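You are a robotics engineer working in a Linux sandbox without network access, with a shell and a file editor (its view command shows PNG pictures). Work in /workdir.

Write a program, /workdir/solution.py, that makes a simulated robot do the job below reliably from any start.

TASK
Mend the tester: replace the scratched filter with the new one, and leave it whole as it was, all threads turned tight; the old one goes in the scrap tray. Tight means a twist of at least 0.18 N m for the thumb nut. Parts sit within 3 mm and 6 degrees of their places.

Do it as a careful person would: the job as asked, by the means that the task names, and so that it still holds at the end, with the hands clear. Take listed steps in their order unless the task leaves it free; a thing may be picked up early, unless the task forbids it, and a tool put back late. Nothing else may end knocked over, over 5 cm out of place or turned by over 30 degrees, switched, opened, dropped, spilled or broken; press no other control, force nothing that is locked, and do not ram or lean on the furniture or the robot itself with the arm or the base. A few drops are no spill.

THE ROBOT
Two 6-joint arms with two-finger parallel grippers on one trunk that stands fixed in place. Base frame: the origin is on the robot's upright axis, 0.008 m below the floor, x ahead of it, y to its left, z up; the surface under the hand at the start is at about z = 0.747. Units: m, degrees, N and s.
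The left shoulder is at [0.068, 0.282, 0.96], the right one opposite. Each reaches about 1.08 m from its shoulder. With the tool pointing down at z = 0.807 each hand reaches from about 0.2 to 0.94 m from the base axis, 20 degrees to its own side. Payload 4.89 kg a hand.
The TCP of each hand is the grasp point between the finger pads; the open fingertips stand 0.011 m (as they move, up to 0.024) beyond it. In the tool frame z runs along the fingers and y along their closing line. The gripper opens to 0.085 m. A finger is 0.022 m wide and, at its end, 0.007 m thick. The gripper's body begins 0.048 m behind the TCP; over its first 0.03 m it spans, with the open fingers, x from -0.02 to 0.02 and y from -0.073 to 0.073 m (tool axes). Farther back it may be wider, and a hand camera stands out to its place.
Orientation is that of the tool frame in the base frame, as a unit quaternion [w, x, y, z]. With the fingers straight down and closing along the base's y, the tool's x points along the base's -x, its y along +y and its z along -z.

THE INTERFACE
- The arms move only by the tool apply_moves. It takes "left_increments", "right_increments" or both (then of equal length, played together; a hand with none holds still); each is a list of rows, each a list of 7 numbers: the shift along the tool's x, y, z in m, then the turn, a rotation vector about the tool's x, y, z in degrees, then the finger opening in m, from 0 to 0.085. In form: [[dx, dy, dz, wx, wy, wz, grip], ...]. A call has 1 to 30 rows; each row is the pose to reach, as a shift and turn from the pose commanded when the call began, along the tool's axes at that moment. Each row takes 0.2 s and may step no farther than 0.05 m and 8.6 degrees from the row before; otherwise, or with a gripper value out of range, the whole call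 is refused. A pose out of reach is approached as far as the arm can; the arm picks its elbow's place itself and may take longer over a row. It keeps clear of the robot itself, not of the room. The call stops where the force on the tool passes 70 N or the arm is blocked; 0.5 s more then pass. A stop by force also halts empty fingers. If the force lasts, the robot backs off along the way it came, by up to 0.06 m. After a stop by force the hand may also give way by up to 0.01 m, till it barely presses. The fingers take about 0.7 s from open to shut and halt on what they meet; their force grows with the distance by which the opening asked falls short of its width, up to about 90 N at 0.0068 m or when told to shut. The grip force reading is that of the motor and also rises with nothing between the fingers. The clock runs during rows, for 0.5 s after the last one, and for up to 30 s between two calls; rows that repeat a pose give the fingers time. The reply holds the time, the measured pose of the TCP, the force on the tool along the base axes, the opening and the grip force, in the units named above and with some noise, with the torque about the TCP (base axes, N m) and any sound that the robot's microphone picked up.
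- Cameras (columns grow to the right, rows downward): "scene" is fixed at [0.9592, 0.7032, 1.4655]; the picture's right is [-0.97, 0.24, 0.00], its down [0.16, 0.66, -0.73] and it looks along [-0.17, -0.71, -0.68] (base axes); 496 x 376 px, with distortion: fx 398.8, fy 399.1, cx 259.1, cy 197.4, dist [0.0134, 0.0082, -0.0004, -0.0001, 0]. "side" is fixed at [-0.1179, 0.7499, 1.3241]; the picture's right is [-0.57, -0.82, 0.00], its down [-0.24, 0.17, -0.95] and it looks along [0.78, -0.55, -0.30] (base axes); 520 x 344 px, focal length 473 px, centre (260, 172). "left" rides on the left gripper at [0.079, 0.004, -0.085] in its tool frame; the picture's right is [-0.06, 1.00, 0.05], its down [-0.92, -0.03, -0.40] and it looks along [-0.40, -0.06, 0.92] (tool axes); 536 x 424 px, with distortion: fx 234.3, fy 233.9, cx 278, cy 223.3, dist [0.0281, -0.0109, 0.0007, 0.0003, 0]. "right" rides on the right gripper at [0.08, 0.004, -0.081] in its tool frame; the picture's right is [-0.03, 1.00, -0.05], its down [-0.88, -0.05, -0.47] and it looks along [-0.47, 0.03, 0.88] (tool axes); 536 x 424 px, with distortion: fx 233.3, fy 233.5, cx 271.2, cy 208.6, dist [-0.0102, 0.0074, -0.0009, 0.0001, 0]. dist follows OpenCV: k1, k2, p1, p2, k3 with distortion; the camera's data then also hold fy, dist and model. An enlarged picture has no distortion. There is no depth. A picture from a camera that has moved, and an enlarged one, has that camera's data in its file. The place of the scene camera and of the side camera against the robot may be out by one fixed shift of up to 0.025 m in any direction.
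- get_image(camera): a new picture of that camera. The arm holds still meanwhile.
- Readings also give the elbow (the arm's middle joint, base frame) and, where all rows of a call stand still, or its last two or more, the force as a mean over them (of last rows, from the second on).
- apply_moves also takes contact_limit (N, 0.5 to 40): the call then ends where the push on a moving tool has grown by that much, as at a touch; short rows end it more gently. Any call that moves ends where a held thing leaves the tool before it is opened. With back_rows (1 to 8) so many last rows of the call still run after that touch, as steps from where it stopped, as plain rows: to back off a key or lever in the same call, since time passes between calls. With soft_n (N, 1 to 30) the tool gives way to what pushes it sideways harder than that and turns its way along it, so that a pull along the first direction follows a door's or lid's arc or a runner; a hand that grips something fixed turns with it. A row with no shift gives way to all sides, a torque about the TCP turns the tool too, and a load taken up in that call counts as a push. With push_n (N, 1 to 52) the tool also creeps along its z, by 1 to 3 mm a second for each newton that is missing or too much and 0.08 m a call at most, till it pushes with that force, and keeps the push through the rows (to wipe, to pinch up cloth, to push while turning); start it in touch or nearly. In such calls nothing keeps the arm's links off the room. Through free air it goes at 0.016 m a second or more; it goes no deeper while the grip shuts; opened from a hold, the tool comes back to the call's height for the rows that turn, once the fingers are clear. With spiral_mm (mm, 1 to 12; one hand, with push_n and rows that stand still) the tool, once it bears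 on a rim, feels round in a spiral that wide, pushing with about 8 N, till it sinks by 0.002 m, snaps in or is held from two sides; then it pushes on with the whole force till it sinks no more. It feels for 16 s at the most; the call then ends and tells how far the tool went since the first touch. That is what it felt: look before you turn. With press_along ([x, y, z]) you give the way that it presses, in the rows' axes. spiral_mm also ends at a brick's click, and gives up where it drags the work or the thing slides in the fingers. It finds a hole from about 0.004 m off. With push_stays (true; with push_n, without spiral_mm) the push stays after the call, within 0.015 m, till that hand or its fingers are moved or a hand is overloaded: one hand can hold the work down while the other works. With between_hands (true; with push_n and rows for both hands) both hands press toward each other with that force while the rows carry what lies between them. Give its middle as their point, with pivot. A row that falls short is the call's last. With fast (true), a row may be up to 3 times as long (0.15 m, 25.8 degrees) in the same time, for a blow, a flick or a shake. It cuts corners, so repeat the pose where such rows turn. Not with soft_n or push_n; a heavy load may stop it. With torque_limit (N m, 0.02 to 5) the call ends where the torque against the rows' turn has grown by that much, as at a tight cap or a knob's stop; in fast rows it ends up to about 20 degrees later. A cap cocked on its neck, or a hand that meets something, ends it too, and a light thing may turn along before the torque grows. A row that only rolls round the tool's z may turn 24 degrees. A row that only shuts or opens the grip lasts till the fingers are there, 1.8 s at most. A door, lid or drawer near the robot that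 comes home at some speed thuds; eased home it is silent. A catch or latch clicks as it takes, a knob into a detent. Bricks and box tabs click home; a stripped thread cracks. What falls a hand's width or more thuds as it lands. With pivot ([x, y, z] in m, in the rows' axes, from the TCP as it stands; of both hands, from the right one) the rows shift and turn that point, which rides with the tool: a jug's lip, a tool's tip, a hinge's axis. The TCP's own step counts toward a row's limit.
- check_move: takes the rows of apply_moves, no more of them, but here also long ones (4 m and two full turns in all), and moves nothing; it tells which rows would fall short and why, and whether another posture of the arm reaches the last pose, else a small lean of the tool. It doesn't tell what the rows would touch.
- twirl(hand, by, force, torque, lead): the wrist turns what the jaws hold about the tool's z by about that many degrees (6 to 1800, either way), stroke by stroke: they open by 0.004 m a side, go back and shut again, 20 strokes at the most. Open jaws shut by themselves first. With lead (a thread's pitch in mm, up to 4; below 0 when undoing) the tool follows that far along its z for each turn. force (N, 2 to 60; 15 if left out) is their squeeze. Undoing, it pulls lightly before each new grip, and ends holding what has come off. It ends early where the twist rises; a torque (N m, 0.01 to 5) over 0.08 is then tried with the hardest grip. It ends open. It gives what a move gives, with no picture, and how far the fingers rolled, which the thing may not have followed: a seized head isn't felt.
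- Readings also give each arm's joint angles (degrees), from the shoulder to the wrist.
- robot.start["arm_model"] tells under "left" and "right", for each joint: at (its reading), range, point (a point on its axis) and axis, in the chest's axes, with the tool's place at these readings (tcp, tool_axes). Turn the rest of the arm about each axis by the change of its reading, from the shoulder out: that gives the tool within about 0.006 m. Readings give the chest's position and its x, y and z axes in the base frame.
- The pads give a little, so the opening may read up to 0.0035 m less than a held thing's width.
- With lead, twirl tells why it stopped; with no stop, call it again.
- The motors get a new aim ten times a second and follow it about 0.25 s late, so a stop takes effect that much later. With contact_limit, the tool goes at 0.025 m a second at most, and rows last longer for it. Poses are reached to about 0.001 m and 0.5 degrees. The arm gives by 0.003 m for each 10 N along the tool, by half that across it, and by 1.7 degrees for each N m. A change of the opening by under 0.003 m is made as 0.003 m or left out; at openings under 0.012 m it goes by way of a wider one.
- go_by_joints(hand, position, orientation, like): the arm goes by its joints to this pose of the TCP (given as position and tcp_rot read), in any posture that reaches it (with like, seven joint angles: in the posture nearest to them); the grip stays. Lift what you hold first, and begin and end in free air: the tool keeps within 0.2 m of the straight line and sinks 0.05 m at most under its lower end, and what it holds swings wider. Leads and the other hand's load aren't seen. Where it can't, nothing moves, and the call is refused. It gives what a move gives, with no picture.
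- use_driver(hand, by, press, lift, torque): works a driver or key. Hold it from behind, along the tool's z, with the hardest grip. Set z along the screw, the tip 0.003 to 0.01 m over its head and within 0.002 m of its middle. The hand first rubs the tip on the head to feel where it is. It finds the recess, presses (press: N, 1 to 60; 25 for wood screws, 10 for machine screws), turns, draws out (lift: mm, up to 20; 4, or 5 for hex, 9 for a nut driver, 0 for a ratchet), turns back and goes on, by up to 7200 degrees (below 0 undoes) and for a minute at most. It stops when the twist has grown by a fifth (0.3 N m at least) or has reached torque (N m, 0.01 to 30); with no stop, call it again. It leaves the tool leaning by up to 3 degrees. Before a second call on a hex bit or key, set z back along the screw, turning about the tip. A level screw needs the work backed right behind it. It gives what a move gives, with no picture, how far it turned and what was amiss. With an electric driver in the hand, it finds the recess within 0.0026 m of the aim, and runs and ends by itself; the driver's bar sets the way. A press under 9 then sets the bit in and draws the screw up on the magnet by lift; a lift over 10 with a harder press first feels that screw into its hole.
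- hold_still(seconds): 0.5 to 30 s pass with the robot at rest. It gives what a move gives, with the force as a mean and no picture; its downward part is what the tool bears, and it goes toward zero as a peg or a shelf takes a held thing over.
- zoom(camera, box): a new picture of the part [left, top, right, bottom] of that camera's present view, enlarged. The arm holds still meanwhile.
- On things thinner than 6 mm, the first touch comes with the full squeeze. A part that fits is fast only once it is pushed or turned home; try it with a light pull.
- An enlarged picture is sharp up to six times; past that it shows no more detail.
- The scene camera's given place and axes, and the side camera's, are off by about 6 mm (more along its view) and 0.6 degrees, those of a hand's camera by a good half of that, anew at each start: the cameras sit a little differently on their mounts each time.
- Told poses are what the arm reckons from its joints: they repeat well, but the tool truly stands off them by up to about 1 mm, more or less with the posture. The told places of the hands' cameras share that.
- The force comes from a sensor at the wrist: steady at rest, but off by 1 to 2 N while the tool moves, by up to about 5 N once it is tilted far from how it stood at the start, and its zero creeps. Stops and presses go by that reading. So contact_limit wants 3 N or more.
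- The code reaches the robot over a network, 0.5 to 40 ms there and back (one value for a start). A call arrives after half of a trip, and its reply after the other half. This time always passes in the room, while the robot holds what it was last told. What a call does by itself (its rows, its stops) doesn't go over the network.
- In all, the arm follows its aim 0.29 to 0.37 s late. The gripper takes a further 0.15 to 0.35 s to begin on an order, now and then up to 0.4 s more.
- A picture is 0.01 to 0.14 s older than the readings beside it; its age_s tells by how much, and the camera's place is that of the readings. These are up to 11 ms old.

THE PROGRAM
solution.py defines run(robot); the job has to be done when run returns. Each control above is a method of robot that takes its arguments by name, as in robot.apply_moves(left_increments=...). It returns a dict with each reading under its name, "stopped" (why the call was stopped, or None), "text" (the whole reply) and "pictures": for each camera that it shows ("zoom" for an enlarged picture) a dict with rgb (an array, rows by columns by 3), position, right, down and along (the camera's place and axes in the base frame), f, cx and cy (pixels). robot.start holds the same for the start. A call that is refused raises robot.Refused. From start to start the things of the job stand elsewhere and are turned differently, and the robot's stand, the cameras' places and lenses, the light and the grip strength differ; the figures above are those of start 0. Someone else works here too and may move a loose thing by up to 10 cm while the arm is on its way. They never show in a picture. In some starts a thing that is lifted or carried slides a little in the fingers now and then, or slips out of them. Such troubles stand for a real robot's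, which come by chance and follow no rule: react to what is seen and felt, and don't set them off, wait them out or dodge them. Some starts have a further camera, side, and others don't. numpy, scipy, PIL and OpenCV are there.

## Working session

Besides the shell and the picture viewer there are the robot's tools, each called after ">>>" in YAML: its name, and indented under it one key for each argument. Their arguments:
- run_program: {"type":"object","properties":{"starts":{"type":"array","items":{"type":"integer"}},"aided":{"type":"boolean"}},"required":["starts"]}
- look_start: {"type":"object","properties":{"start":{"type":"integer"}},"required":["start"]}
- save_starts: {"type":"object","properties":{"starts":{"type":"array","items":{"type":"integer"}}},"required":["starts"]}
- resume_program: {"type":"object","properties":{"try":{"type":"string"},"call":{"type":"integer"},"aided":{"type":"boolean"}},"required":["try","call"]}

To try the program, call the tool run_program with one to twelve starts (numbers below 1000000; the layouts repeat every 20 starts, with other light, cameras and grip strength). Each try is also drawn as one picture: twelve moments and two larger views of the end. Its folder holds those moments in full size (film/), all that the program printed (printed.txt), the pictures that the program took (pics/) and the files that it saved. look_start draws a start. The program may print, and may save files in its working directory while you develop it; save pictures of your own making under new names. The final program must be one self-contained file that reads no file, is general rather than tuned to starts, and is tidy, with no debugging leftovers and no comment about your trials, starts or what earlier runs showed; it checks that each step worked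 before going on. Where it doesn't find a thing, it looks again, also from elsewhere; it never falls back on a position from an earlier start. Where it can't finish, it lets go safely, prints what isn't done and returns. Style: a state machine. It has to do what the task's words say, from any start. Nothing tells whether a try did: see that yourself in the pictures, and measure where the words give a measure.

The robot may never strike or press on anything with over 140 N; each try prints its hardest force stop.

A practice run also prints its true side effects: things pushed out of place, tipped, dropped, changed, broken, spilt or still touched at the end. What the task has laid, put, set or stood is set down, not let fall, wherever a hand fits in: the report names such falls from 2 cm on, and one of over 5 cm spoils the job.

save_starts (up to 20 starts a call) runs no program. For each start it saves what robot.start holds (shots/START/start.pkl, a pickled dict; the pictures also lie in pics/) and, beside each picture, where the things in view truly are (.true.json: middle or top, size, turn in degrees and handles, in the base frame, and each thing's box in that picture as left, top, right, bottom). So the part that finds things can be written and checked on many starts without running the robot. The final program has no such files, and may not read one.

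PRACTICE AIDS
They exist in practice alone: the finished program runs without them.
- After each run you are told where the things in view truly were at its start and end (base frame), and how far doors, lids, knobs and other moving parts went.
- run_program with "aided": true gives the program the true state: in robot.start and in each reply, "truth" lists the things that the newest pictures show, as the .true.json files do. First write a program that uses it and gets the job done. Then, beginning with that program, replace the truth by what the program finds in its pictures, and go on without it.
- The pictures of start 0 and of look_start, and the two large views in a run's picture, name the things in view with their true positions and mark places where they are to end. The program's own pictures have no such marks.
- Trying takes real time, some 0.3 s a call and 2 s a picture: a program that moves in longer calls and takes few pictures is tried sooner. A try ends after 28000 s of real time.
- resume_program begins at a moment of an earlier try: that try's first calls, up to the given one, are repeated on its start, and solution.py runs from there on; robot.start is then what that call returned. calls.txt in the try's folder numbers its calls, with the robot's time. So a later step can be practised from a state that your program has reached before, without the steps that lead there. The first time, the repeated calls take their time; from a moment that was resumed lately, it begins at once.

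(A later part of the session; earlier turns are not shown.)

```bash
cd /workdir && cat src/g_job.py
```

```text
# ---------------------------------------------------------------- the job

THREAD, PITCH = 8 * MM, 1.25 * MM   # how far a nut runs on its stud, in all and in one turn
TIGHT, TIGHT_ENOUGH = 0.255, 0.22   # N m
PATIENCE = 30                       # attempts and setbacks at one step


class State(Enum):
    SURVEY = auto()
    CHOOSE = auto()
    SEARCH = auto()
    APPROACH = auto()
    SHOVE = auto()
    GRASP = auto()
    UNSCREW = auto()
    PRY = auto()
    LIFT = auto()
    CARRY = auto()
    SET_DOWN = auto()
    INSERT = auto()
    START_THREAD = auto()
    SCREW = auto()
    TIGHTEN = auto()
    STRAIGHTEN = auto()
    RELEASE = auto()
    VERIFY = auto()
    RECOVER = auto()
    GIVE_UP = auto()
    WITHDRAW = auto()
    END = auto()


class Job:
    """The state machine; each state has a method of its name, which returns the next state."""

    def __init__(self, robot):
        link = Link(robot)
        self.hands = [Hand(link, side) for side in ("left", "right")]     # the working one first
        self.bench = self.planner = self.plan = None
        self.steps = []           # the parts still to be moved, each with its goal
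        self.delivered = False    # whether the part of the first step was let go at its goal
        self.attempts = 0

    @property
    def hand(self):
        return self.hands[0]

    @property
    def part(self):
        return self.steps[0][0] if self.steps else None

    @property
    def goal(self):
        return self.steps[0][1]

    def run(self, state=State.SURVEY):
        while state is not State.END:
            note("STATE", state.name, self.part and self.part.name, self)
            try:
                state = getattr(self, state.name.lower())()
            except Trouble as trouble:
                print(f"{state.name.lower()}: {trouble}")
                note("TROUBLE", trouble)
                state = State.END if state in (State.GIVE_UP, State.WITHDRAW) else State.RECOVER
            self.attempts += state in (State.APPROACH, State.SEARCH, State.RECOVER)
            if self.attempts > PATIENCE:
                state, self.attempts = State.GIVE_UP, 0

    # -------------------------------------------- moving and looking

    def travel(self, goal, tolerance=5 * MM):
        hand = self.hand
        for corner in self.planner.route(hand, goal):
            stopped = hand.move(corner, step=0.025 if hand.load else 0.035, rest=2 * (corner is goal))
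            if stopped:
                raise Trouble(f"stopped on the way: {stopped}")
        if norm(hand.pose.p - goal.p) > 3 * MM:
            hand.move(goal, rest=2)
        if norm(hand.pose.p - goal.p) > tolerance:
            raise Trouble("the arm fell short")

    def hover(self, pose, z):
        """Go over the pose, with the fingertips or the load's foot at the level z."""
        self.travel(self.hand.within_reach(self.hand.above(pose, z), 1 * MM))

    def clear(self, pose):
        """Go straight to where the empty hand, over this pose, is just clear of the part."""
        top = self.bench.stud_top if self.part.mounted else self.part.top
        self.hand.move(self.hand.within_reach(self.hand.above(pose, top + 6 * MM), 0.0), step=0.015)

    def rise(self, z):
        """Go straight up till the hand and its load are above the level z."""
        hand = self.hand
        goal = hand.above(hand.aim, z)
        if goal.p[2] > hand.aim.p[2] and hand.move(hand.within_reach(goal, 0.0), step=5 * MM, contact_limit=7.0):
            raise Trouble("the hand was stopped on its way up")

    def go_aside(self):
        """Bring a loose load over a free place, on a way high enough for a hold that is not well known."""
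        hand, part, bench = self.hand, self.hand.load, self.bench
        hand.feel()
        if part and hand.grips(part) and not part.mounted:
            hand.load_has_slid()
            self.rise(bench.stud_top + 0.03)
            place = self.planner.onward(replace(self.plan, goal=Goal.BENCH)).place
            self.hover(place, bench.stud_top + 0.03)
            self.hover(place, bench.floor + 0.045)

    def let_go(self):
        """Set down by feel whatever is held, right where the hand is, and get clear."""
        hand, part, bench = self.hand, self.hand.load, self.bench
        if part and hand.grips(part):
            ground = bench.seat(part).p[2] if part.mounted else bench.table.top - 0.015
            hand.move(hand.pose.raised(ground - part.at(hand.pose @ hand.hold).bottom), 1.5 * MM, contact_limit=TOUCH)
        if part and not (hand.grips(part) and part.mounted):
            part.pose = hand.pose @ hand.hold
            bench.lose(part)
        hand.load = None
        hand.grip(max(hand.width, self.part.width) + 2 * GAP)
        self.rise(bench.stud_top + 0.01)

    def look_round(self, point, *bodies):
        views = []
        for pose in self.planner.vantages(self.hand, point):
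            self.travel(pose, np.inf)
            views.append(self.hand.look(*bodies))
        return views

    def calibrate(self, size=0.0):
        """Learn how the camera sits on the hand, from views all round the tester."""
        hand, bench = self.hand, self.bench
        views = self.look_round(bench.base.pose.p, *bench.tester())
        mount = bench.fit_tester(views, 6 * MM, size, camera=1.0)
        for view in views:
            view.camera = view.camera @ mount
        note("calibrated", hand.side, (mount.p * 1e3).round(1), turn_vector(mount.R).round(2), bench.tester_match(views), bench.base.scale)
        if bench.tester_match(views) < 0.45:
            raise Trouble("the tester is not where it seemed to be")
        hand.mount, hand.calibrated = hand.mount @ mount, True

    def touch_eyepiece(self):
        """Feel how high the tester truly stands, which the camera alone cannot tell."""
        hand, bench = self.hand, self.bench
        direction = hand.arm_bearing(hand.pose)[0]
        rim = bench.bridge.place(UP * BRIDGE.height) - EYEPIECE_RIM * bench.bridge.mm * heading(direction)
        contact = Pose(rim + UP * fingertip(0.0), hand_axes(direction))
        hand.grip(0.0)
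        self.travel(contact.raised(0.022))
        if not hand.lower(contact.raised(-0.022)):
            raise Trouble("the eyepiece was not felt")
        error = UP * (hand.pose.p - contact.p)[2]
        note("touch", error)
        bench.set_tester(bench.base.pose.moved(error), bench.base.scale)
        hand.mount = hand.mount @ Pose(error @ (hand.pose @ hand.bracket).R)
        hand.move(contact.raised(0.04))

    def check_tester(self):
        """Measure the tester's place from where the hand is; it is lost if it is not seen there."""
        bench = self.bench
        if bench.base not in bench.sure:
            views = [self.hand.look(*bench.tester())]
            note("tester", bench.base.pose.p * 1e3, round(bench.base.pose.yaw, 2))
            bench.fit_tester(views, 2.5 * MM)
            note("tester", bench.base.pose.p * 1e3, round(bench.base.pose.yaw, 2), round(bench.tester_match(views), 2))
            if bench.tester_match(views) < 0.4:
                bench.lose(bench.base)

    def check(self, thing):
        """Measure a thing's place from where the hand is; it is lost if it is not seen there."""
        bench = self.bench
        if thing not in bench.sure and not bench.lost:
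            match = bench.settle(thing, [self.hand.look(thing)], 3 * MM)
            note("check", thing.name, ((match.body.pose.p - thing.pose.p) * 1e3).round(2), round(match.edges, 2), round(match.paint, 2), round(match.seen, 2))
            if match.good:
                thing.pose = match.body.pose
            else:
                bench.lose(thing)

    def thread_left(self, look=False):
        """How far the held nut is above its seat."""
        hand, nut = self.hand, self.part
        if look:
            match = self.bench.settle(nut, [hand.look(nut)], 0.0)
            note("nut", ((match.body.pose.p - nut.pose.p) * 1e3).round(2), round(match.edges, 2))
            if match.good:
                hand.hold = hand.pose.inverse() @ nut.pose.at_height(match.body.pose.p[2])
        note("left", round(((hand.pose @ hand.hold).p[2] - self.bench.seat(nut).p[2]) * 1e3, 2))
        return (hand.pose @ hand.hold).p[2] - self.bench.seat(nut).p[2]

    def found_on_seat(self, part):
        """Whether the part that is being worked on, last known near its seat, is on it."""
        bench, last = self.bench, part.pose
        if part is not self.part or norm((last.p - bench.seat(part).p)[:2]) > 0.06:
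            return False
        seated = part.at(bench.seat(part))
        views = self.look_round(seated.middle, seated, seated.at(seated.pose.raised(0.01)))
        part.pose, part.mounted = seated.pose, True
        match = bench.settle(part, views, 0.0)
        note("seat", round(match.edges, 2), round(match.paint, 2), round(match.seen, 2))
        part.pose, part.mounted = match.body.pose if match.good else last, match.good
        return part.mounted

    def found_near(self, thing, centre, radius, stances=toppled):
        """Look round a place for a thing, and then closely at whatever looks like it."""
        bench, tried = self.bench, []
        area = Body("area", Shape([Solid("", 0, 60, radius / MM)]), level([*centre[:2], bench.floor]))
        for guess in bench.guesses(thing, self.look_round(centre, area), centre, radius, stances):
            body = guess.body
            if guess.score > 0.25 and len(tried) < 4 and all(norm(body.middle - middle) > 0.02 for middle in tried):
                tried.append(body.middle)
                views = self.look_round(body.middle, *(body.at(body.pose.moved(shift)) for shift in disc(0.025, 0.025)))
                match = bench.guesses(body, views, body.middle, 0.02, stances)[0]
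                note("guess", body.middle.round(3), round(guess.score, 2), match.body.middle.round(3), round(match.body.pose.tilt), round(match.edges, 2), round(match.paint, 2), round(match.seen, 2), REC.things(thing.name))
                if match.good and match.edges > 0.5:
                    thing.pose = match.body.plain_pose()
                    return True
        return False

    def step_has_worked(self):
        bench, part, goal = self.bench, self.part, self.goal
        if goal is Goal.STAND:
            return not bench.has_crept() or self.attempts > 2
        return self.delivered and part.mounted == (goal is Goal.SEAT) and bench.in_tray(part) == (goal is Goal.TRAY)

    # -------------------------------------------- states

    def survey(self):
        """Find the board, the tester, the new filter and the tray, and choose the working hand."""
        board = find_board([hand.look() if self.attempts else hand.first_view for hand in self.hands]).body.pose
        views = {}
        for hand in self.hands:
            aside = (0.17 + 0.04 * (self.attempts % 2)) * hand.sign * np.sign(board.R[1, 0]) * board.R[:, 0]
            spot = board.p + aside + [-0.05 - 0.04 * (self.attempts % 3), 0, 0.3]
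            hand.move(hand.within_reach(Pose(spot, FINGERS_DOWN), 0.02), rest=2)
            views[hand] = hand.look()
        both = list(views.values())
        board = find_board(both)
        bench = self.bench = Bench(board.body)
        self.planner = Planner(bench)
        if board.edges < 0.33 or not bench.seek_tester(both, 0.36, size=1.0):
            raise Trouble("the tester was not found")
        work = [bench.seat(nut).p + 0.05 * UP for nut in bench.nuts] + [bench.board.place([np.mean(RAILS), 0, 50])]
        self.hands.sort(key=lambda hand: -min(hand.slack(Pose(point, FINGERS_DOWN)) for point in work))
        self.hands[1].move(self.hands[1].home)
        self.calibrate(size=1.0)
        self.touch_eyepiece()
        views[self.hand].camera = views[self.hand].told @ self.hand.mount
        board = replace(bench.board, pose=bench.board.pose.at_height(bench.floor), scale=bench.base.scale)
        bench.board = refine(board, both, bench.things(), [0.01, 0.01, 0, 0, 0, 2], 6 * MM).body
        for thing in (bench.tray, bench.new):
            bench.seek(thing, both, bench.board.pose.p, 0.4)
        self.steps = [*((part, Goal.BENCH) for part in bench.stack), (bench.old, Goal.TRAY),
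                      *((part, Goal.SEAT) for part in [bench.new, *reversed(bench.stack)]), (bench.bridge, Goal.STAND)]
        bench.stand, self.attempts = bench.base.pose, 0
        return State.CHOOSE

    def choose(self):
        """Tick off the step if it has worked, and go on to what is due."""
        bench = self.bench
        while self.steps and not bench.lost and self.step_has_worked():
            self.steps.pop(0)
            self.planner.failed.clear()
            self.attempts, self.delivered = 0, False
            bench.lost, bench.hidden = bench.hidden, []
        if self.steps and bench.lost:
            return State.SEARCH
        self.delivered = False
        return State.APPROACH if self.steps else State.WITHDRAW

    def search(self):
        """Find a lost thing: where it was last known, then farther round, then all over the board and before it."""
        bench, thing = self.bench, self.bench.lost[0]
        before = thing.middle
        self.rise(bench.stud_top + 0.01)
        if thing is bench.base:
            bench.seek_tester(self.look_round(thing.middle), 0.15)
            views = self.look_round(thing.middle, *bench.tester())
            bench.fit_tester(views, 3 * MM)
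            found = bench.tester_match(views) > 0.45
        else:
            places = [(thing.middle, 0.1), (thing.middle, 0.21), (bench.base.middle, 0.12, propped)]
            places += [(bench.board.place([x, 0, 0]) - bench.away * out, 0.21) for out in (0.03, 0.25) for x in (180, -180)]
            found = self.found_on_seat(thing) or any(self.found_near(thing, *place) for place in places)
        if found:
            if thing in bench.parts and norm(thing.pose.p - bench.seat(thing).p) < 2.5 * MM:
                thing.mounted = True
            if norm(thing.middle - before) < 6 * MM:
                bench.sure.append(thing)
        elif thing in bench.parts and thing is not self.part and not self.part.mounted:
            bench.hidden.append(thing)
        else:
            self.attempts += PATIENCE // 3
            raise Trouble(f"the {thing.name} was not found")
        bench.lost.remove(thing)
        return State.CARRY if self.hand.load else State.CHOOSE

    def approach(self):
        """Plan the transfer, go over the part and measure where it is."""
        bench, part, planned = self.bench, self.part, replace(self.part)
        plan = self.plan = self.planner.plan(self.hands, part, self.goal)
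        if not plan and self.goal is Goal.TRAY and bench.in_tray(part):     # it has slipped into a corner of the tray
            self.delivered = True
            return State.CHOOSE
        if not plan:
            return State.SHOVE
        note("plan", plan.hand.side, plan.goal.name, plan.hold.p * 1e3, plan.hand.posture(plan.pick), plan.hand.posture(plan.place), plan.target.p)
        if plan.hand is not self.hand:
            self.travel(self.hand.home)
            self.hands.reverse()
        if not self.hand.calibrated:
            self.calibrate()
        if self.hand.width > part.width + 3 * GAP:
            self.hand.unclasp(part)
        self.hover(plan.pick, bench.stud_top + 0.025 if part.mounted else part.top + 0.035)
        bench.track(self.hand.look(), part)
        if part.mounted:
            self.check_tester()
        self.check(part)
        shift, angle = part.offset(planned)
        if bench.lost or shift > 6 * MM or angle > 5:
            return State.CHOOSE
        plan.pick = part.pose @ planned.pose.inverse() @ plan.pick
        return State.GRASP

    def shove(self):
        """Push a part that no hand can take toward the open, with shut fingers; then look for it and its neighbours."""
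        hand, part, bench = self.hand, self.part, self.bench
        hand.grip(0.0)
        start, end = next(self.planner.strokes(hand, part), (None, None))
        if start and not part.mounted:
            self.planner.failed.append(start)
            self.hover(start, part.top + 0.02)
            if not hand.lower(start, step=3 * MM):
                hand.lower(end, step=3 * MM)
                hand.move(hand.pose.moved(3 * MM * unit(start.p - end.p)))
        for thing in [part, *bench.loose()]:
            if thing is part or (gaps(part, [thing]).min() < 0.01 and not bench.in_tray(thing)):
                bench.lose(thing)
        return State.SEARCH

    def grasp(self):
        hand, part, plan, bench = self.hand, self.part, self.plan, self.bench
        bench.sure.clear()
        self.planner.failed.append(plan.pick)
        hand.unclasp(part)
        self.clear(plan.pick)
        hand.lower(plan.pick, step=5 * MM)
        if norm(hand.pose.p - plan.pick.p) > 2.5 * MM:
            raise Trouble(f"the fingers met something on the way to the {part.name}")
        hand.unloaded = hand.feel()[2]
        hand.clasp(part, LIGHT if part.shape is NUT else FIRM)
        self.planner.failed.pop()
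        hand.load, hand.hold = part, plan.hold
        if self.goal is Goal.STAND:
            return State.STRAIGHTEN
        if part.mounted and part.shape is NUT:
            return State.SCREW if self.goal is Goal.SEAT else State.UNSCREW
        return State.PRY if part.mounted and part in (bench.old, bench.new) else State.LIFT

    def unscrew(self):
        """Ease the nut while pressing the tester down, then turn it past the thread's end and try it with a light pull."""
        hand, nut, stiff = self.hand, self.part, True
        for _ in range(20):
            left = self.thread_left()
            if stiff and left < THREAD / 2:
                hand.clasp(nut, HARD)
                hand.push(4 * MM)
                hand.roll(max(hand.sweep(-1), -30.0), step=3.0, torque_limit=0.6)
                hand.relax()
            elif stiff or (left > THREAD + PITCH and self.thread_left(look=True) > THREAD - 2 * MM):
                if not hand.held_back():
                    return State.LIFT
            hand.regrip(hand.sweep(1), LIGHT)
            stiff = hand.roll(hand.sweep(-1), PITCH, torque_limit=0.12)
        raise Trouble("the thumb nut does not come off")

    def pry(self):
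        """Free the filter; where it sits tight, lever it out so that the base stays down."""
        hand, pick = self.hand, self.hand.aim
        if not hand.held_back():
            return State.LIFT
        hand.clasp(self.part, HARD)
        for degrees in (11, 15, -15):
            heel = np.array([-np.sign(degrees) * FINGER_HALF_WIDTH, 0, fingertip(self.part.width)])
            levered = pick @ Pose(heel, turn([0, degrees, 0])) @ Pose(-heel)
            hand.move(levered.raised(-1 * MM), step=0.5 * MM, rest=2)
            hand.move(hand.aim.at_height(hand.pose.p[2]))
            note(REC.things(self.part.name), REC.things("tester base"))
            if not hand.held_back():
                hand.move(hand.aim.raised(4 * MM))
                hand.move(pick.raised(0.012), step=2 * MM)
                return State.LIFT
        hand.move(pick, step=0.5 * MM)
        raise Trouble(f"the {self.part.name} does not come out")

    def lift(self):
        hand, part = self.hand, self.part
        height = self.planner.headroom(hand.pose @ hand.hold, part.mounted)
        stopped = hand.move(hand.aim.raised(height), step=5 * MM, contact_limit=6.0)
        if stopped or not hand.grips(part) or (part.mounted and hand.burden() > 3.8):
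            raise Trouble(f"the {part.name} did not come free")
        part.mounted = False
        return State.CARRY

    def carry(self):
        """Bring the part over its place, and see that neither the place nor the hold has changed on the way."""
        hand, part, bench = self.hand, self.part, self.bench
        for _ in range(4):
            if bench.lost:
                return State.SEARCH
            plan = self.plan = self.planner.onward(self.plan)
            threading = plan.goal is Goal.SEAT and part.shape is NUT
            if threading:
                plan.place = Pose(plan.place.p, hand_axes(hand.arm_bearing(plan.place)[0] + Arm.ROLL_LIMIT - 3))
            self.hover(plan.place, bench.stud_top + 0.012 if plan.goal is Goal.SEAT else part.at(plan.target).bottom + 0.035)
            bench.track(hand.look(), part)
            slid = hand.load_has_slid()
            if slid and threading:
                plan.goal = Goal.BENCH
            if not slid and not bench.lost:
                return State.INSERT if plan.goal is Goal.SEAT else State.SET_DOWN
        raise Trouble(f"the {part.name} keeps sliding")

    def set_down(self):
        hand, place = self.hand, self.plan.place
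        hand.move(place.raised(0.03), step=0.015)
        if hand.lower(place.raised(8 * MM), step=5 * MM) or not hand.lower(place.raised(-0.015)):
            self.planner.failed.append(place)
            raise Trouble(f"the {self.part.name} cannot be set down there")
        note("down", (hand.pose.p - place.p) * 1e3)
        return State.RELEASE

    def insert(self):
        """Lower the part onto the studs or into the pocket; where it catches, wiggle it."""
        hand, part, plan, bench = self.hand, self.part, self.plan, self.bench
        if not part.shape.round:     # a plate hides the tester
            across = bench.base.pose.R[:, 1]
            self.travel(hand.pose.moved(-0.075 * across * np.sign(across @ hand.pose.p)))
        self.check_tester()
        if bench.lost:
            return State.SEARCH
        place, plan.target = bench.seat(part) @ plan.target.inverse() @ plan.place, bench.seat(part)
        plan.place = place.moved(plan.target.p - (place @ hand.hold).p)
        tips = plan.place.p[2] + bench.stud_top - plan.target.p[2]     # the hand's level when the part meets the studs
        home = tips - 1.5 * MM if part.shape is NUT else plan.place.p[2] + (2.2 if part is bench.new else 9) * MM
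        stages = [(tips - 0.015, 1 * MM), (plan.place.p[2] + 7 * MM, 5 * MM), (plan.place.p[2] - 5 * MM, 1 * MM)]
        aim, reaches = plan.place.at_height(tips + 4 * MM), [1.0, 1.4, 1.8, 2.4, 3.0]
        while True:
            hand.move(aim, step=0.015, rest=1)
            hand.sink(aim, stages)
            note("down", (hand.pose.p - plan.place.p) * 1e3, (hand.pose.p[2] - tips) * 1e3)
            if hand.pose.p[2] < home:
                break
            if not reaches:
                raise Trouble(f"the {part.name} does not go into its place")
            hand.wiggle(reaches.pop(0) * MM)
            aim = Pose(hand.pose.p, aim.R)
        part.mounted = True
        if part is bench.new:
            hand.push(6 * MM)
            hand.push(-6 * MM)
        return State.START_THREAD if part.shape is NUT else State.RELEASE

    def start_thread(self):
        """Turn the nut on the stud's end till the thread holds it against a light pull."""
        hand = self.hand
        for stroke in range(4):
            hand.push((0.7 if stroke < 2 else 1.8) * MM)
            met = hand.roll(hand.sweep(1), PITCH, torque_limit=0.1)
            hand.regrip(hand.sweep(-1), LIGHT)
            if (met or stroke) and hand.held_back():
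                return State.SCREW
        if self.thread_left(look=True) < THREAD - 2.5 * MM:
            return State.SCREW
        self.plan.goal = Goal.BENCH
        return State.UNSCREW

    def screw(self):
        """Run the nut down, slowly for the last turns, till it meets the bridge."""
        hand = self.hand
        left = self.thread_left(look=True)
        for _ in range(24):
            free = (left - 2.2 * MM) / PITCH * 360
            degrees, step = (free, 23.5) if free > 40 else (150.0, 5.0)
            met = hand.roll(min(hand.sweep(1), degrees), PITCH, step, torque_limit=0.1)
            left = self.thread_left(look=bool(met))
            if met and left < 2.5 * MM:
                return State.TIGHTEN
            if left < -3.5 * MM:
                break
            if met or hand.sweep(1) < 20:
                hand.regrip(hand.sweep(-1), LIGHT)
        raise Trouble("the thumb nut does not run down")

    def tighten(self):
        """Twist the nut home by small steps, pressing the tester down so that it does not turn along."""
        hand, readings, strained = self.hand, [0.0] * 7, 0
        hand.unclasp(self.part)
        hand.roll(min(hand.sweep(1) - 120.0, 0.0) // 30 * 30)
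        zero, height = hand.torque, hand.pose.p[2]
        hand.clasp(self.part, HARD)
        hand.push(6 * MM)
        for _ in range(60):
            hand.roll(1.5)
            readings.append(hand.torque - zero)
            twist, earlier = np.median(readings[-5:]), np.median(readings[-8:-3])     # single readings jump
            strained += twist > 0.08
            sunk = height - hand.pose.p[2]     # pads that slip round the nut also slip down it
            if twist > TIGHT or strained > 28 or sunk > 2 * MM:
                break
            if 0.14 < twist <= earlier and sunk < 0.8 * MM and hand.aim.p[2] > height - 11 * MM:
                hand.push(1.5 * MM)
        note("twist", round(twist, 2), round(sunk * 1e3, 1), round((height - hand.aim.p[2]) * 1e3, 1), REC.things("thumb nut"), REC.things("tester base"))
        hand.relax()
        if twist < TIGHT_ENOUGH:
            raise Trouble("the thumb nut is not tight yet")
        return State.RELEASE

    def straighten(self):
        """Take the tester's weight by its bridge and slide it back to where it stood."""
        hand, bench, pick = self.hand, self.bench, self.hand.aim
        base = pick.inverse() @ bench.base.pose
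        hand.clasp(self.part, HARD)
        hand.move(pick.raised(3.5 * MM), rest=1)
        hand.move((bench.stand @ base.inverse()).raised(3.5 * MM), step=1.5 * MM, rest=2, contact_limit=8.0)
        hand.move(hand.aim.at_height(pick.p[2]), step=1.5 * MM, rest=1)
        moved = hand.pose @ base
        bench.set_tester(level(moved.at_height(bench.floor).p, moved.yaw), bench.base.scale)
        self.plan.target = self.part.pose
        return State.RELEASE

    def release(self):
        hand, part, plan = self.hand, self.part, self.plan
        if not hand.grips(part):
            raise Trouble(f"the {part.name} slipped out")
        part.pose = plan.target.moved((part.at(hand.pose @ hand.hold).middle - part.at(plan.target).middle) * [1, 1, 0])
        hand.unclasp(part)
        hand.load = None
        self.delivered = plan.goal is self.goal and plan.target.tilt < 1
        self.bench.sure.clear()
        self.clear(hand.aim)
        return State.VERIFY

    def verify(self):
        """Look whether the part has stayed where it was put."""
        hand, part = self.hand, self.part
        hand.move(hand.within_reach(hand.aim.raised(0.025), 1 * MM), step=0.015, rest=2)
        if self.plan.goal is Goal.TRAY:
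            self.check(self.bench.tray)
        if part.mounted:
            self.check_tester()
        self.check(part)
        return State.CHOOSE

    def recover(self):
        """After a setback: set down whatever is still held, so as to take it anew."""
        hand = self.hand
        if not self.steps:
            hand.move(hand.within_reach(hand.pose.at_height(hand.home.p[2])))
            return State.SURVEY
        self.bench.sure.clear()
        self.go_aside()
        self.let_go()
        return State.CHOOSE

    def give_up(self):
        """Say what is not done, and set down whatever is still held."""
        for part, goal in self.steps:
            print(f"Not done: the {part.name} was not {goal.value}.")
        if not self.steps:
            print("Not done: the tester was not found, and nothing was changed.")
            return State.END
        with suppress(Trouble):
            self.go_aside()
        self.let_go()
        return State.WITHDRAW

    def withdraw(self):
        self.travel(self.hand.home)
        return State.END


def run(robot):
    Job(robot).run()
```

```bash
cd /workdir && cp -r src dev/src_ctx10 && cat dev/t_stroke.py dev/exp10.py dev/build.py && cat src/e_bench.py
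```

```text
exec(open('/workdir/dev/env.py').read())
for name,n in [a.split(':') for a in sys.argv[1:]]:
    r=Run(name); j=r.job(int(n)); b=j.bench; t=time.time()
    p=j.planner.plan(j.hands,j.part,j.goal); print(name,j.part.name,j.part.middle,'plan',p and (p.goal.name,p.hand.side,p.hold.p,p.hand.posture(p.pick)),round(time.time()-t,1))
    j.hand.link.readings[j.hand.side+'_width']=0.0; t=time.time()
    for s,e in islice(j.planner.strokes(j.hand,j.part),2): print('  stroke',s.p,e.p-s.p,j.hand.posture(s),round(time.time()-t,1))
# end once the present step is done
_approach0=Job.approach; _n=[]
def _approach(self):
    _n.append(len(self.steps))
    return State.END if _n[-1]<_n[0] else _approach0(self)
Job.approach=_approach
"""build.py [final] | [exp=FILE] [resume=RUN:CALL[:STATE]]"""
import sys,glob,re,pickle,base64,zlib
src=''.join(open(f).read() for f in sorted(glob.glob('/workdir/src/[a-z]_*.py')))
A=dict(a.split('=') if '=' in a else (a,1) for a in sys.argv[1:])
if 'final' in A: src=re.sub(r'(?m)^ *note\(.*\n','',src)
else:
    if 'exp' in A: src+='\n'+open(A['exp']).read()
    if 'resume' in A:
        run,n,*st=A['resume'].split(':'); S=[]
        with open(f'/workdir/runs/{run}/snap.pkl','rb') as f:
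            while True:
                try: S.append(pickle.load(f))
                except EOFError: break
        s=[s for s in S if s[0]==int(n)][0]
        first=sorted(glob.glob('/workdir/runs/*_'+run.split('_')[1]+'/rec.pkl'))
        start=[o for o in (pickle.load(open(f,'rb'))[2] for f in first) if 'arm_model' in o and o['clock']==0][-1]
        start['pictures']={k:v for k,v in start['pictures'].items() if k in('left','right')}
        src+='\nRESUME=%r\n'%base64.b64encode(zlib.compress(pickle.dumps((s[0],st[0] if st else s[1],s[2],start)))); print('resume',s[:2])
    src+=open('/workdir/dev/hook.py').read()
open('/workdir/solution.py','w').write(src); compile(src,'solution.py','exec'); print(len(src.splitlines()),'lines')


# ---------------------------------------------------------------- the bench

@dataclass(eq=False)
class Part(Body):
    """A part of the tester; its measures are in mm."""
    seat: tuple = ()       # its place on the base
    tips: tuple = ()       # heights over its foot at which the fingertips may take it, the best first
    mounted: bool = True

    @property
    def width(self):
        solid = self.shape.solids[0]
        return 2 * (solid.b or solid.a) * self.mm

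    @property
    def asides(self):
        """How far from its middle it may be taken, the best first."""
        return (0,) if self.shape.round else (0, 0.025, -0.025, 0.05, -0.05)

    def holds(self, pitch, aside):
        """Its poses in the tool's frame, for a hand that leans by so many degrees about the closing line.

        A leaning pad takes a round part near its lowest corner. At a steep pitch the fingertips stay
        off the ground both when the part stands and when it lies.
        """
        steep, (across, up, _) = abs(pitch) > 30, np.abs(heading(pitch)) * FINGER_HALF_WIDTH
        if self.shape.round:
            past = min(max(across - 4.5 * MM, 4.5 * MM), self.width / 2 - 2 * MM - across) if steep else across - 4.5 * MM
            aside = np.sign(pitch) * past
        for tips, roll in product(sorted(self.tips) if steep else self.tips, (0,) if self.shape.round else (0, 180)):
            R = hand_axes(roll) @ turn([0, pitch, 0])
            height = tips * self.mm + up if abs(pitch) < 90 else (self.shape.height - tips) * self.mm - up
            tip = UP * height + aside * hand_axes(roll)[:, 0]
            yield Pose(tip - R[:, 2] * fingertip(self.width), R).inverse()


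class Bench:
    """Where everything is, as far as the robot knows."""

    def __init__(self, board):
        def pair(name, shape, z, tips):
            return [Part(name, shape, Pose(), seat=(x, 0, z), tips=tips) for x in (-STUD, STUD)]

        self.board = board
        self.base = Body("tester base", BASE, board.pose)
        self.tray = Body("scrap tray", TRAY, board.pose)
        self.nuts = pair("thumb nut", NUT, NUT_SEAT, (4.0, 1.8))
        self.tubes = pair("spacer tube", TUBE, TUBE_SEAT, (21.0, 36.0))
        self.bridge = Part("eyepiece bridge", BRIDGE, Pose(), seat=(0, 0, BRIDGE_SEAT), tips=(-5.0, 1.5, 3.5))
        self.stage = Part("stage plate", STAGE, Pose(), seat=(0, 0, STAGE_SEAT), tips=(-5.0, 1.5, 3.5))
        self.old = Part("scratched filter", OLD_FILTER, Pose(), seat=(0, 0, POCKET_FLOOR), tips=(4.6, 7.0))
        self.new = Part("new filter", NEW_FILTER, board.pose, seat=self.old.seat, tips=(6.0, 7.0), mounted=False)
        self.stack = [*self.nuts, self.bridge, *self.tubes, self.stage]     # in the order in which they come off
        self.parts = [*self.stack, self.old, self.new]
        self.lost = [self.new, self.tray]
        self.hidden = []           # lost things that were not found, perhaps because the present part lies on them
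        self.sure = []             # things just seen from all round, which a single picture cannot put in doubt
        self.stand = board.pose    # where the tester stood before the work
        self.set_tester(board.pose, board.scale)

    @property
    def floor(self):
        return self.base.pose.p[2]

    @property
    def stud_top(self):
        return self.floor + STUD_TOP * self.base.mm

    @property
    def table(self):
        return replace(self.board, name="table", shape=TABLE)

    @property
    def fittings(self):
        """The rails and pegs on the board."""
        return replace(self.board, shape=Shape(BOARD.solids[1:]))

    @property
    def leaflet(self):
        """The leaflet, wherever it may lean behind the board and behind the parts that have fallen off it there."""
        fallen = [part for part in self.loose() if part.bottom < self.floor - 5 * MM]
        depths = [((part.hull - self.board.pose.p) @ self.away).max() + 0.025 for part in fallen]
        foot = self.board.place(-UP * BOARD_THICKNESS) + self.away * max([(MAT_WIDTH + 8) * self.board.mm, *depths])
        return Body("leaflet", LEAFLET, level(foot, bearing(self.away) - 90) @ Pose(R=turn([-30, 0, 0])))

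    @property
    def away(self):
        """The direction across the board, away from the robot."""
        across = self.board.pose.R[:, 1]
        return across * np.sign(across @ self.board.pose.p)

    def tester(self):
        return [self.base] + [part for part in self.parts if part.mounted]

    def loose(self):
        return [thing for thing in [self.tray, *self.parts] if thing not in self.tester() + self.lost + self.hidden]

    def things(self, *but):
        return [thing for thing in self.tester() + self.loose() if thing not in but]

    def supports(self, *but):
        return [self.table, self.board, *self.things(*but)]

    def obstacles(self, *but):
        return [*self.supports(*but), self.leaflet]

    def seat(self, part):
        return self.base.pose @ Pose(np.array(part.seat) * self.base.mm)

    def in_tray(self, part):
        return part is not self.tray and np.abs(self.tray.local(part.middle)).max() < 24

    def lose(self, thing):
        if thing in self.parts:
            thing.mounted = False
        if thing not in self.lost:
            self.lost.append(thing)

    # -------------------------------------------- the tester as a whole

    def set_tester(self, pose, scale):
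        """Set the tester's pose and the kit's size, with the mounted parts right on their seats."""
        self.base.pose = pose
        for thing in [self.base, *self.parts]:
            thing.scale = scale
        for part in self.tester()[1:]:
            part.pose = self.seat(part)

    def has_crept(self):
        """Whether the work has shifted the tester; a long way is someone else's doing."""
        studs = np.array([part.seat for part in self.nuts]) * self.base.mm
        return 2.5 * MM < np.linalg.norm(self.base.pose(studs) - self.stand(studs), axis=1).max() < 0.045

    def fit_tester(self, views, capture, size=0.0, camera=0.0):
        """Fit the tester's place to the views and, as far as asked, its level and size and the camera's mount."""
        bodies, origin = self.tester(), self.base.pose.p

        def build(x):
            R, growth = turn(UP * x[3]), 1 + x[4]
            return ([replace(body, pose=Pose(origin + x[:3] + R @ (body.pose.p - origin) * growth, R @ body.pose.R),
                             scale=body.scale * growth) for body in bodies], Pose(x[5:8], turn(x[8:])))

        spread = np.r_[2 * capture, 2 * capture, size * 15 * MM, 3.0, size * 0.03, camera * np.repeat([4 * MM, 0.4], 3)]
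        moved, mount = build(fit(build, spread, views, self.things(*bodies), capture))
        for body, fitted in zip(bodies, moved):
            body.pose, body.scale = fitted.pose, fitted.scale
        return mount

    def tester_match(self, views):
        """How well the tester, as it is thought to stand, fits the views."""
        matches = [judge(body, views, self.things(body)) for body in self.tester() if not body.shape.round]
        return sum(match.edges * match.seen for match in matches) / max(sum(match.seen for match in matches), 0.2)

    def seek_tester(self, views, radius, size=0.0):
        """Look for the tester on the board, within a radius of where it is thought to be."""
        start, scale, found = self.base.pose, self.base.scale, []
        shifts = disc(radius, 7 * MM)
        shifts = shifts[np.abs((start.p + shifts - self.board.pose.p) @ self.away) < 0.14]
        for _, motion in rate(self.tester(), views, shifts, np.arange(-90, 90, 5), 5 * MM):
            self.set_tester(motion @ start, scale)
            self.fit_tester(views, 6 * MM, size)
            found.append((self.tester_match(views), self.base.pose, self.base.scale))
        score, pose, scale = max(found + [(0.22, start, scale)], key=lambda entry: entry[0])
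        note("seek_tester", [(round(f[0], 2), f[1].p.round(3)) for f in found])
        self.set_tester(pose, scale)
        return pose is not start

    # -------------------------------------------- single things

    def settle(self, thing, views, capture):
        """The best fit of a thing near where it is thought to be, as far as its seat or the ground lets it move."""
        others = [other for other in self.things() if other.pose is not thing.pose]
        if thing not in self.tester():
            spin = 0 if thing.shape.round and thing.pose.tilt < 1 else 5.0
            return refine(thing, views, others, [2 * capture, 2 * capture, 0, 0, 0, spin], capture)
        if thing.shape is not NUT:
            return refine(thing, views, others, [0.4 * MM, 0.4 * MM, 0, 0, 0, 0 if thing.shape.round else 0.5])
        starts = [thing.at(self.seat(thing).raised(height * MM)) for height in (0, 3, 6, 9)]
        return max((refine(start, views, others, [0.2 * MM, 0.2 * MM, 3 * MM, 0, 0, 0]) for start in starts),
                   key=lambda match: match.edges)

    def seek(self, thing, views, centre, radius):
        """Look for a lost thing that stands upright on the mat, within a radius."""
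        others, matches = self.things(), []
        body = thing.at(level([*centre[:2], self.floor], thing.pose.yaw))
        for _, motion in rate([body], views, disc(radius, 1.3 * thing.shape.slop), thing.shape.yaws, thing.shape.slop, 6):
            match = self.settle(body.at(motion @ body.pose), views, 1.5 * thing.shape.slop)
            on_mat = self.board.distance(match.body.pose.p) < 1 * MM
            note("seek", thing.name, match.body.pose.p.round(3), round(match.edges, 2), round(match.paint, 2), round(match.seen, 2))
            if match.good and on_mat and min(other.distance(match.body.middle) for other in others) > 6 * MM:
                matches.append(match)
        if matches:
            thing.pose = max(matches, key=lambda match: match.score).body.pose
            self.lost.remove(thing)

    def track(self, view, but):
        """Check the loose things that the view should show; those that have gone are lost."""
        for thing in self.loose():
            if thing is but or thing in self.sure or self.in_tray(thing) or view.pixels_per_metre(thing.middle) < 600:
                continue
            match = self.settle(thing, [view], 2 * MM)
            note("track", thing.name, ((match.body.pose.p - thing.pose.p) * 1e3).round(1), round(match.edges, 2), round(match.paint, 2), round(match.seen, 2))
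            fewest = 0.12 if thing.shape is TUBE else 0.3 if match.paint > 0.4 else 0.55
            if match.seen > 0.6 and match.edges < fewest:
                self.lose(thing)
            elif match.seen > 0.5 and match.good and view.pixels_per_metre(thing.middle) > 1100:
                thing.pose = match.body.pose

    def grounds(self, thing, spots):
        """The spots, each at every level at which the thing could lie there."""
        spots = spots[(spots - self.board.pose.p) @ self.away < (MAT_WIDTH + 60) * self.board.mm]
        bodies, found = self.supports(), []
        for body in bodies:
            for solid in body.shape.solids:
                if body.pose.tilt < 10 and (solid.b or solid.a) > 4:
                    over = solid.beside(body.local(spots)) < thing.shape.solids[0].a
                    found.append(lifted(spots[over, :2], body.place([solid.x, solid.y, solid.z1])[2]))
        found = np.vstack(found)
        return found[np.all([body.distance(found + 4 * MM * UP) > 0 for body in bodies], axis=0)]

    def guesses(self, thing, views, centre, radius, stances):
        """Where and how a lost thing may lie within a radius, fitted to the views; the best first."""
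        shape, tile, rated = thing.shape, 0.09, []
        views = [view.without([self.board, *self.things()]) for view in views]
        for spot in disc(radius, tile) + [*centre[:2], self.floor]:
            shifts = self.grounds(thing, spot + disc(min(0.72 * tile, radius), 1.3 * shape.slop)) - spot
            for body in (thing.resting(spot, *stance) for stance in [(thing.pose.yaw, 0), *stances(shape)] if len(shifts)):
                rated += [(score, body.at(motion @ body.pose))
                          for score, motion in rate([body], views, shifts, shape.yaws, shape.slop, 2, 48)]
        picked = [thing]
        for _, body in sorted(rated, key=lambda entry: -entry[0]):
            if len(picked) < 20 and sum(norm(body.middle - other.middle) < 0.02 for other in picked) < 5:
                picked.append(body)
        spread = np.repeat([3 * shape.slop, 8.0], 3)
        matches = [refine(body, views, self.things(), spread, 1.5 * shape.slop) for body in picked]
        for match in matches:     # a thing at rest neither floats nor sinks in
            match.edges *= ramp(abs(gaps(match.body, self.supports()).min()), 10 * MM, 2.5 * MM)
        return sorted(matches, key=lambda match: -match.score)


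def find_board(views):
    """The green work board: first its long sides, then, by its ends and rails, where along them and which way round it lies."""
    def fitted(body):
        def build(x):
            return [replace(body, pose=level(body.pose.p + x[:3], body.pose.yaw + x[3]), scale=body.scale + x[4])], Pose()

        return judge(build(fit(build, [0.02, 0.02, 6 * MM, 3.0, 0.03], views, [], 0.016))[0][0], views, [])

    mat = Body("work board", MAT, level([0.75, 0.0, 0.752]), 0.96)
    matches = []
    for _, motion in rate([mat], views, disc(0.45, 0.02), np.arange(-180, 0, 4), 0.014, keep=2):
        board = replace(fitted(mat.at(motion @ mat.pose)).body, shape=BOARD)
        slides = np.outer(np.arange(-0.3, 0.3, 0.008), board.pose.R[:, 0])
        matches += [fitted(board.at(slide @ board.pose)) for _, slide in rate([board], views, slides, [0, 180], 0.008, count=400)]
    note("boards", [(m.body.pose.p.round(3), round(m.body.pose.yaw), round(m.edges, 2), round(m.paint, 2)) for m in matches])
    return max(matches, key=lambda match: match.score, default=Match(mat))
```

```bash
cd /workdir && cat src/a_arm.py src/d_hand.py
```

```text
"""Replace the scratched filter of the lens tester and put the tester together again."""
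from contextlib import suppress
from dataclasses import dataclass, replace
from enum import Enum, auto
from functools import cached_property, lru_cache
from itertools import chain, islice, product

import cv2
import numpy as np
from scipy.spatial.transform import Rotation

MM = 0.001
UP = np.array([0.0, 0.0, 1.0])
FINGERS_DOWN = np.diag([-1.0, 1.0, -1.0])
FINGER_HALF_WIDTH = 11 * MM


# ---------------------------------------------------------------- geometry

def turn(vector):
    """Rotation matrix of a rotation vector in degrees."""
    return cv2.Rodrigues(np.radians(np.asarray(vector, float)))[0]


def turn_vector(matrix):
    return Rotation.from_matrix(matrix).as_rotvec(degrees=True)


def heading(degrees):
    return np.array([np.cos(np.radians(degrees)), np.sin(np.radians(degrees)), 0.0])


def bearing(vector):
    return float(np.degrees(np.arctan2(vector[1], vector[0])))


def wrap(degrees, period=360.0):
    return (degrees + period / 2) % period - period / 2


def norm(vector):
    return float(np.linalg.norm(vector))


def unit(vectors):
    return vectors / np.maximum(np.linalg.norm(vectors, axis=-1, keepdims=True), 1e-12)


def swing(start, end):
    """The shortest rotation vector that takes one direction to another."""
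    axis = np.cross(start, end)
    angle = np.degrees(np.arctan2(norm(axis), np.dot(start, end)))
    return (unit(axis) if norm(axis) > 1e-9 else heading(0)) * angle


class Pose:
    """A rigid placement: a position p and a rotation matrix R."""

    def __init__(self, p=(0, 0, 0), R=None):
        self.p = np.array(p, float)
        self.R = np.eye(3) if R is None else np.array(R, float)

    def __matmul__(self, other):
        return Pose(self.p + self.R @ other.p, self.R @ other.R)

    def __call__(self, points):
        return np.asarray(points, float) @ self.R.T + self.p

    def inverse(self):
        return Pose(-self.R.T @ self.p, self.R.T)

    def moved(self, shift):
        return Pose(self.p + shift, self.R)

    def raised(self, height):
        return self.moved(UP * height)

    def at_height(self, z):
        return self.raised(z - self.p[2])

    @property
    def yaw(self):
        return bearing(self.R[:, 0])

    @property
    def tilt(self):
        return norm(swing(UP, self.R[:, 2]))


def level(position, yaw=0.0):
    return Pose(position, turn(UP * yaw))


def hand_axes(roll, lean=(0, 0, 0)):
    """Tool axes: fingers down, rolled about the vertical, then leant by a rotation vector."""
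    return turn(lean) @ turn(UP * roll) @ FINGERS_DOWN


def fingertip(opening):
    """How far the fingertips stand beyond the TCP; they swing on an arc."""
    return float(np.sqrt(0.0575 ** 2 - (opening / 2 - 0.0057) ** 2) - 0.033)


# ---------------------------------------------------------------- the arms

class Trouble(Exception):
    """A step did not work; the state machine looks again and repeats it."""


class Link:
    """The robot, with its latest readings."""

    def __init__(self, robot):
        self.robot = robot
        self.readings = dict(robot.start)

    def call(self, control, **arguments):
        try:
            reply = getattr(self.robot, control)(**arguments)
        except self.robot.Refused as refusal:
            raise Trouble(f"{control} was refused: {refusal}") from None
        self.readings.update(reply)
        return reply


class Arm:
    """One arm: what it can reach, and its moves."""

    OPEN = 0.085
    ROLL_LIMIT, LEAN_LIMIT = 168.0, 58.0

    def __init__(self, link, side):
        self.link, self.side = link, side
        self.sign = 1.0 if side == "left" else -1.0
        model = link.readings["arm_model"][side]
        points = np.array(model["point"])
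        across = np.array(model["axis"][1])
        flat = points - np.outer(points @ across, across)
        self.shoulder = points[0] + link.readings["chest position"]
        self.length = norm(flat[3] - flat[1]) + norm(flat[4] - flat[3])
        self.wrist_link = norm(flat[6] - flat[5] - np.dot(flat[6] - flat[5], model["axis"][6]) * np.array(model["axis"][6]))
        self.side_offset = float((points[5] - points[0]) @ across)
        self.hand_length = abs(float((model["tcp"] - points[5]) @ model["axis"][6]))
        self.opening = self.OPEN
        self.aim = self.pose     # the commanded pose, from which rows are reckoned

    def reading(self, name):
        return self.link.readings[f"{self.side}_{name}"]

    @property
    def pose(self):
        w, x, y, z = self.reading("tcp_rot")
        return Pose(self.reading("position"), Rotation.from_quat([x, y, z, w]).as_matrix())

    @property
    def width(self):
        return self.reading("width")

    @property
    def torque(self):
        return self.reading("ft_torque")[2]

    def arm_bearing(self, pose):
        """Direction of the arm's plane, and the wrist's distance and height in it."""
        wrist = pose.p - self.hand_length * pose.R[:, 2] - self.shoulder
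        distance = np.sqrt(max(wrist[0] ** 2 + wrist[1] ** 2 - self.side_offset ** 2, 1e-6))
        return bearing(wrist) - np.degrees(np.arctan2(self.side_offset, distance)), distance, wrist[2]

    def slack(self, pose):
        """How much farther the arm could stretch at this pose; below zero it is out of reach."""
        direction, distance, height = self.arm_bearing(pose)
        outward = unit(np.array([-pose.R[2, 2], pose.R[:, 2] @ heading(direction)]))
        return self.length - norm(np.array([distance, height]) - self.wrist_link * outward)

    def posture(self, pose):
        """The pose's roll against the arm's plane, and its lean."""
        lean = swing(-UP, pose.R[:, 2])
        roll = bearing((turn(-lean) @ pose.R @ FINGERS_DOWN)[:, 0])
        return wrap(roll - self.arm_bearing(pose)[0]), lean

    def reaches(self, pose, spare=3 * MM):
        roll, lean = self.posture(pose)
        return norm(lean) < self.LEAN_LIMIT and abs(roll) <= self.ROLL_LIMIT + 1 and self.slack(pose) > spare

    def sweep(self, sense):
        """How far the wrist can still roll clockwise (sense 1) or back (-1)."""
        return sense * self.ROLL_LIMIT + self.posture(self.aim)[0]

    def play(self, rows, **options):
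        """Play rows of shift and turn; returns why the arm stopped short, or None."""
        rows = [[float(value) for value in row] + [float(self.opening)] for row in rows]
        stopped = self.link.call("apply_moves", **{f"{self.side}_increments": rows}, **options)["stopped"]
        self.aim = self.pose if stopped else self.aim @ Pose(rows[-1][:3], turn(rows[-1][3:6]))
        return stopped

    def within_reach(self, pose, spare=3 * MM):
        """The pose, drawn back toward the shoulder as far as it takes."""
        for _ in range(6):
            pose = pose.moved(-heading(self.arm_bearing(pose)[0]) * 1.1 * max(spare - self.slack(pose), 0.0))
        return pose

    def line(self, start, goal, step, degrees=7.5):
        """Poses along a straight line that ease in and out and never pass the wrist's stops."""
        one, two = (np.r_[pose.p, self.posture(pose)[0] + self.arm_bearing(pose)[0], self.posture(pose)[1]]
                    for pose in (start, goal))
        rows = max(norm((two - one)[:3]) / step, norm((two - one)[3:]) / degrees)
        speed = np.ones(int(np.ceil(rows + 1.0)) if rows > 0.5 else 1)
        speed[[0, -1]] = 0.5
        points = one + np.outer(np.cumsum(speed) / speed.sum(), two - one)
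        return [Pose(point[:3], hand_axes(point[3], point[4:])) for point in points]

    def move(self, goal, step=0.04, rest=0, **options):
        """Go straight to the pose; returns why the arm stopped short, or None."""
        path = self.line(self.aim, goal, step) + [goal] * rest
        for first in range(0, len(path), 30):
            steps = [self.aim.inverse() @ pose for pose in path[first:first + 30]]
            stopped = self.play([np.r_[s.p, turn_vector(s.R)] for s in steps], **options)
            if stopped:
                return stopped
        if norm(self.reading("contact_force")) < 3.0:
            error = self.aim.inverse() @ self.pose
            share = 0.25 if norm(error.p) < 3 * MM else 1.0
            self.aim = self.aim @ Pose(share * error.p, turn(share * turn_vector(error.R)))
        return None

    def push(self, distance):
        """Shift along the tool's axis and come to rest; against something, each mm makes about 2 N."""
        return self.play([[0, 0, distance, 0, 0, 0]] * 2)

    def relax(self):
        """Stop pushing down."""
        return self.push(self.aim.p[2] - self.pose.p[2])

    def roll(self, degrees, pitch=0.0, step=23.5, **options):
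        """Roll about the tool's axis (clockwise from behind), advancing along it by the pitch for each turn."""
        count = max(int(np.ceil(abs(degrees) / step)), 1)
        return self.play(np.outer(np.arange(1, count + 1) / count, [0, 0, pitch * degrees / 360, 0, 0, degrees]), **options)

    def grip(self, opening):
        self.opening = float(np.clip(opening, 0.0, self.OPEN))
        return self.play([np.zeros(6)])

    def feel(self, rows=3):
        """The mean force on the tool at rest."""
        self.play([np.zeros(6)] * rows)
        return np.array(self.reading("mean force"))


# ---------------------------------------------------------------- the hands

GAP = 4 * MM                                    # between an open finger and the part
LIGHT, FIRM, HARD = 4 * MM, 5.5 * MM, 9 * MM    # by which the opening asked falls short of the part's width
TOUCH = 3.0                                     # N


class Hand(Arm):
    """An arm with its camera and the part that it holds."""

    def __init__(self, link, side):
        super().__init__(link, side)
        self.mount, self.calibrated = Pose(), False     # how the camera truly sits, against its told place
        self.load, self.hold = None, None               # the held part, and its pose in the tool's frame
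        self.unloaded = 0.0                             # the upward force that the sensor reads with nothing held
        self.first_view = self.view(link.readings["pictures"][side])
        self.bracket = self.pose.inverse() @ self.first_view.told
        self.home = Pose([0.40, self.sign * 0.39, 1.08], FINGERS_DOWN)

    def view(self, picture):
        return View(picture, self.mount, [Body("hand", hand_shape(round(self.width / MM), False), self.pose, skin=-2)])

    def look(self, *bodies):
        """A new picture: the part of the view that frames the bodies or, without any, the whole view."""
        if self.load:
            self.load.pose = self.pose @ self.hold
        if bodies:
            size, points = self.first_view.size, np.vstack([body.hull for body in bodies])
            pixels = np.clip(self.first_view.project(points, self.pose @ self.bracket @ self.mount), 0, size)
            low, high = pixels.min(0) - 14, pixels.max(0) + 14
            share = max(((high - low) / size).max(), 0.2)
            if share < 0.85:
                corner = np.clip((low + high - size * share) / 2, 0, size * (1 - share))
                box = [int(edge) for edge in np.r_[corner, corner + size * share]]
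                return self.view(self.link.call("zoom", camera=self.side, box=box)["pictures"]["zoom"])
        return self.view(self.link.call("get_image", camera=self.side)["pictures"][self.side])

    def bodies(self, pose):
        """The hand and its load as they would stand at this pose."""
        hand = Body("hand", hand_shape(round(self.width / MM)), pose)
        return [hand, self.load.at(pose @ self.hold)] if self.load else [hand]

    def above(self, pose, z):
        """The pose, shifted so that the lowest point of the hand and its load lies at the level z."""
        return pose.raised(z - min(body.bottom for body in self.bodies(pose)))

    def grips(self, part):
        return max(part.width - 4 * MM, self.opening + 1 * MM) < self.width < part.width + 2 * MM

    def clasp(self, part, squeeze):
        self.grip(part.width - squeeze)
        if not self.grips(part):
            raise Trouble(f"the {part.name} is not between the fingers")

    def unclasp(self, part):
        self.grip(part.width + 2 * GAP)

    def regrip(self, degrees, squeeze):
        """Open, roll round the load, and take it again."""
        self.unclasp(self.load)
        self.roll(degrees)
        self.clasp(self.load, squeeze)

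    def burden(self):
        """How hard the load pulls the hand down."""
        return self.unloaded - self.feel()[2]

    def held_back(self):
        """Whether the load stays fast under a light pull."""
        self.push(-1.8 * MM)
        fast = self.burden() > 2.0
        if fast:
            self.push(1.8 * MM)
        return fast

    def lower(self, goal, step=1 * MM):
        """Feel the way to the pose; returns whether something was touched."""
        stopped = self.move(goal, step, contact_limit=TOUCH if step < 2 * MM else 1.6 * TOUCH)
        if self.load and not self.grips(self.load):
            raise Trouble(f"the {self.load.name} slipped out")
        return bool(stopped)

    def sink(self, pose, stages):
        """Go down over the pose till something is touched; each stage is a level and the step with which to reach it."""
        for z, step in stages:
            if z < self.pose.p[2] and self.lower(pose.at_height(z), step):
                break

    def wiggle(self, reach):
        """Press the load down lightly while circling and twisting it, so that it slips off the edge that it caught on."""
        steps = np.arange(1, 31)
        swell = np.sin(np.pi * steps / 30)[:, None]
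        shifts = reach * swell * [heading(48 * step) for step in steps]
        twists = 0.9 * swell * np.outer(np.sin(0.57 * steps), UP) * (not self.load.shape.round)
        R = self.aim.R
        self.play(np.c_[shifts @ R, twists @ R], push_n=TOUCH, press_along=(-UP @ R).tolist())
        self.aim = self.aim.at_height(self.pose.p[2])

    def load_has_slid(self):
        """Look whether the load has slid along the pads or turned on them; the hold is taken on as it is seen."""
        part, tool = self.load, self.pose
        expected = part.at(tool @ self.hold)
        views = [self.look(expected, part.at(expected.pose.moved(8 * MM * tool.R[:, 2])))]

        def fitted(x, z, pitch):
            def build(more):
                slide = more + [x * MM, 0, z * MM, 0, pitch, 0]
                return [nudge(expected, np.r_[tool.R @ slide[:3], tool.R @ slide[3:]])], Pose()

            spread = [1 * MM, 0.2 * MM, 2 * MM, 0, 2, 0]
            return judge(build(fit(build, spread, views, [], 1.2 * MM))[0][0], views, [])

        match = fitted(0, 0, 0)
        if match.edges < 0.7:
            rivals = [fitted(*slide) for slide in product((-3, 0, 3), (-3, 0, 3, 6, 9), (-7, 0, 7))]
            rival = max(rivals, key=lambda rival: rival.edges - 10 * norm(rival.body.middle - expected.middle))
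            match = rival if rival.edges > match.edges + 0.15 else match
        shift, angle = match.body.offset(expected)
        note("hold", part.name, ((match.body.middle - expected.middle) @ tool.R * 1e3).round(1), round(angle, 1), round(match.edges, 2))
        slid = match.edges > 0.5 and (shift > 2.5 * MM or angle > 2.0)
        if slid:
            self.hold = tool.inverse() @ match.body.pose
        elif match.edges > 0.6:
            self.hold = self.hold.moved((match.body.middle - expected.middle) @ tool.R * [1, 0, 0])
        return slid
```

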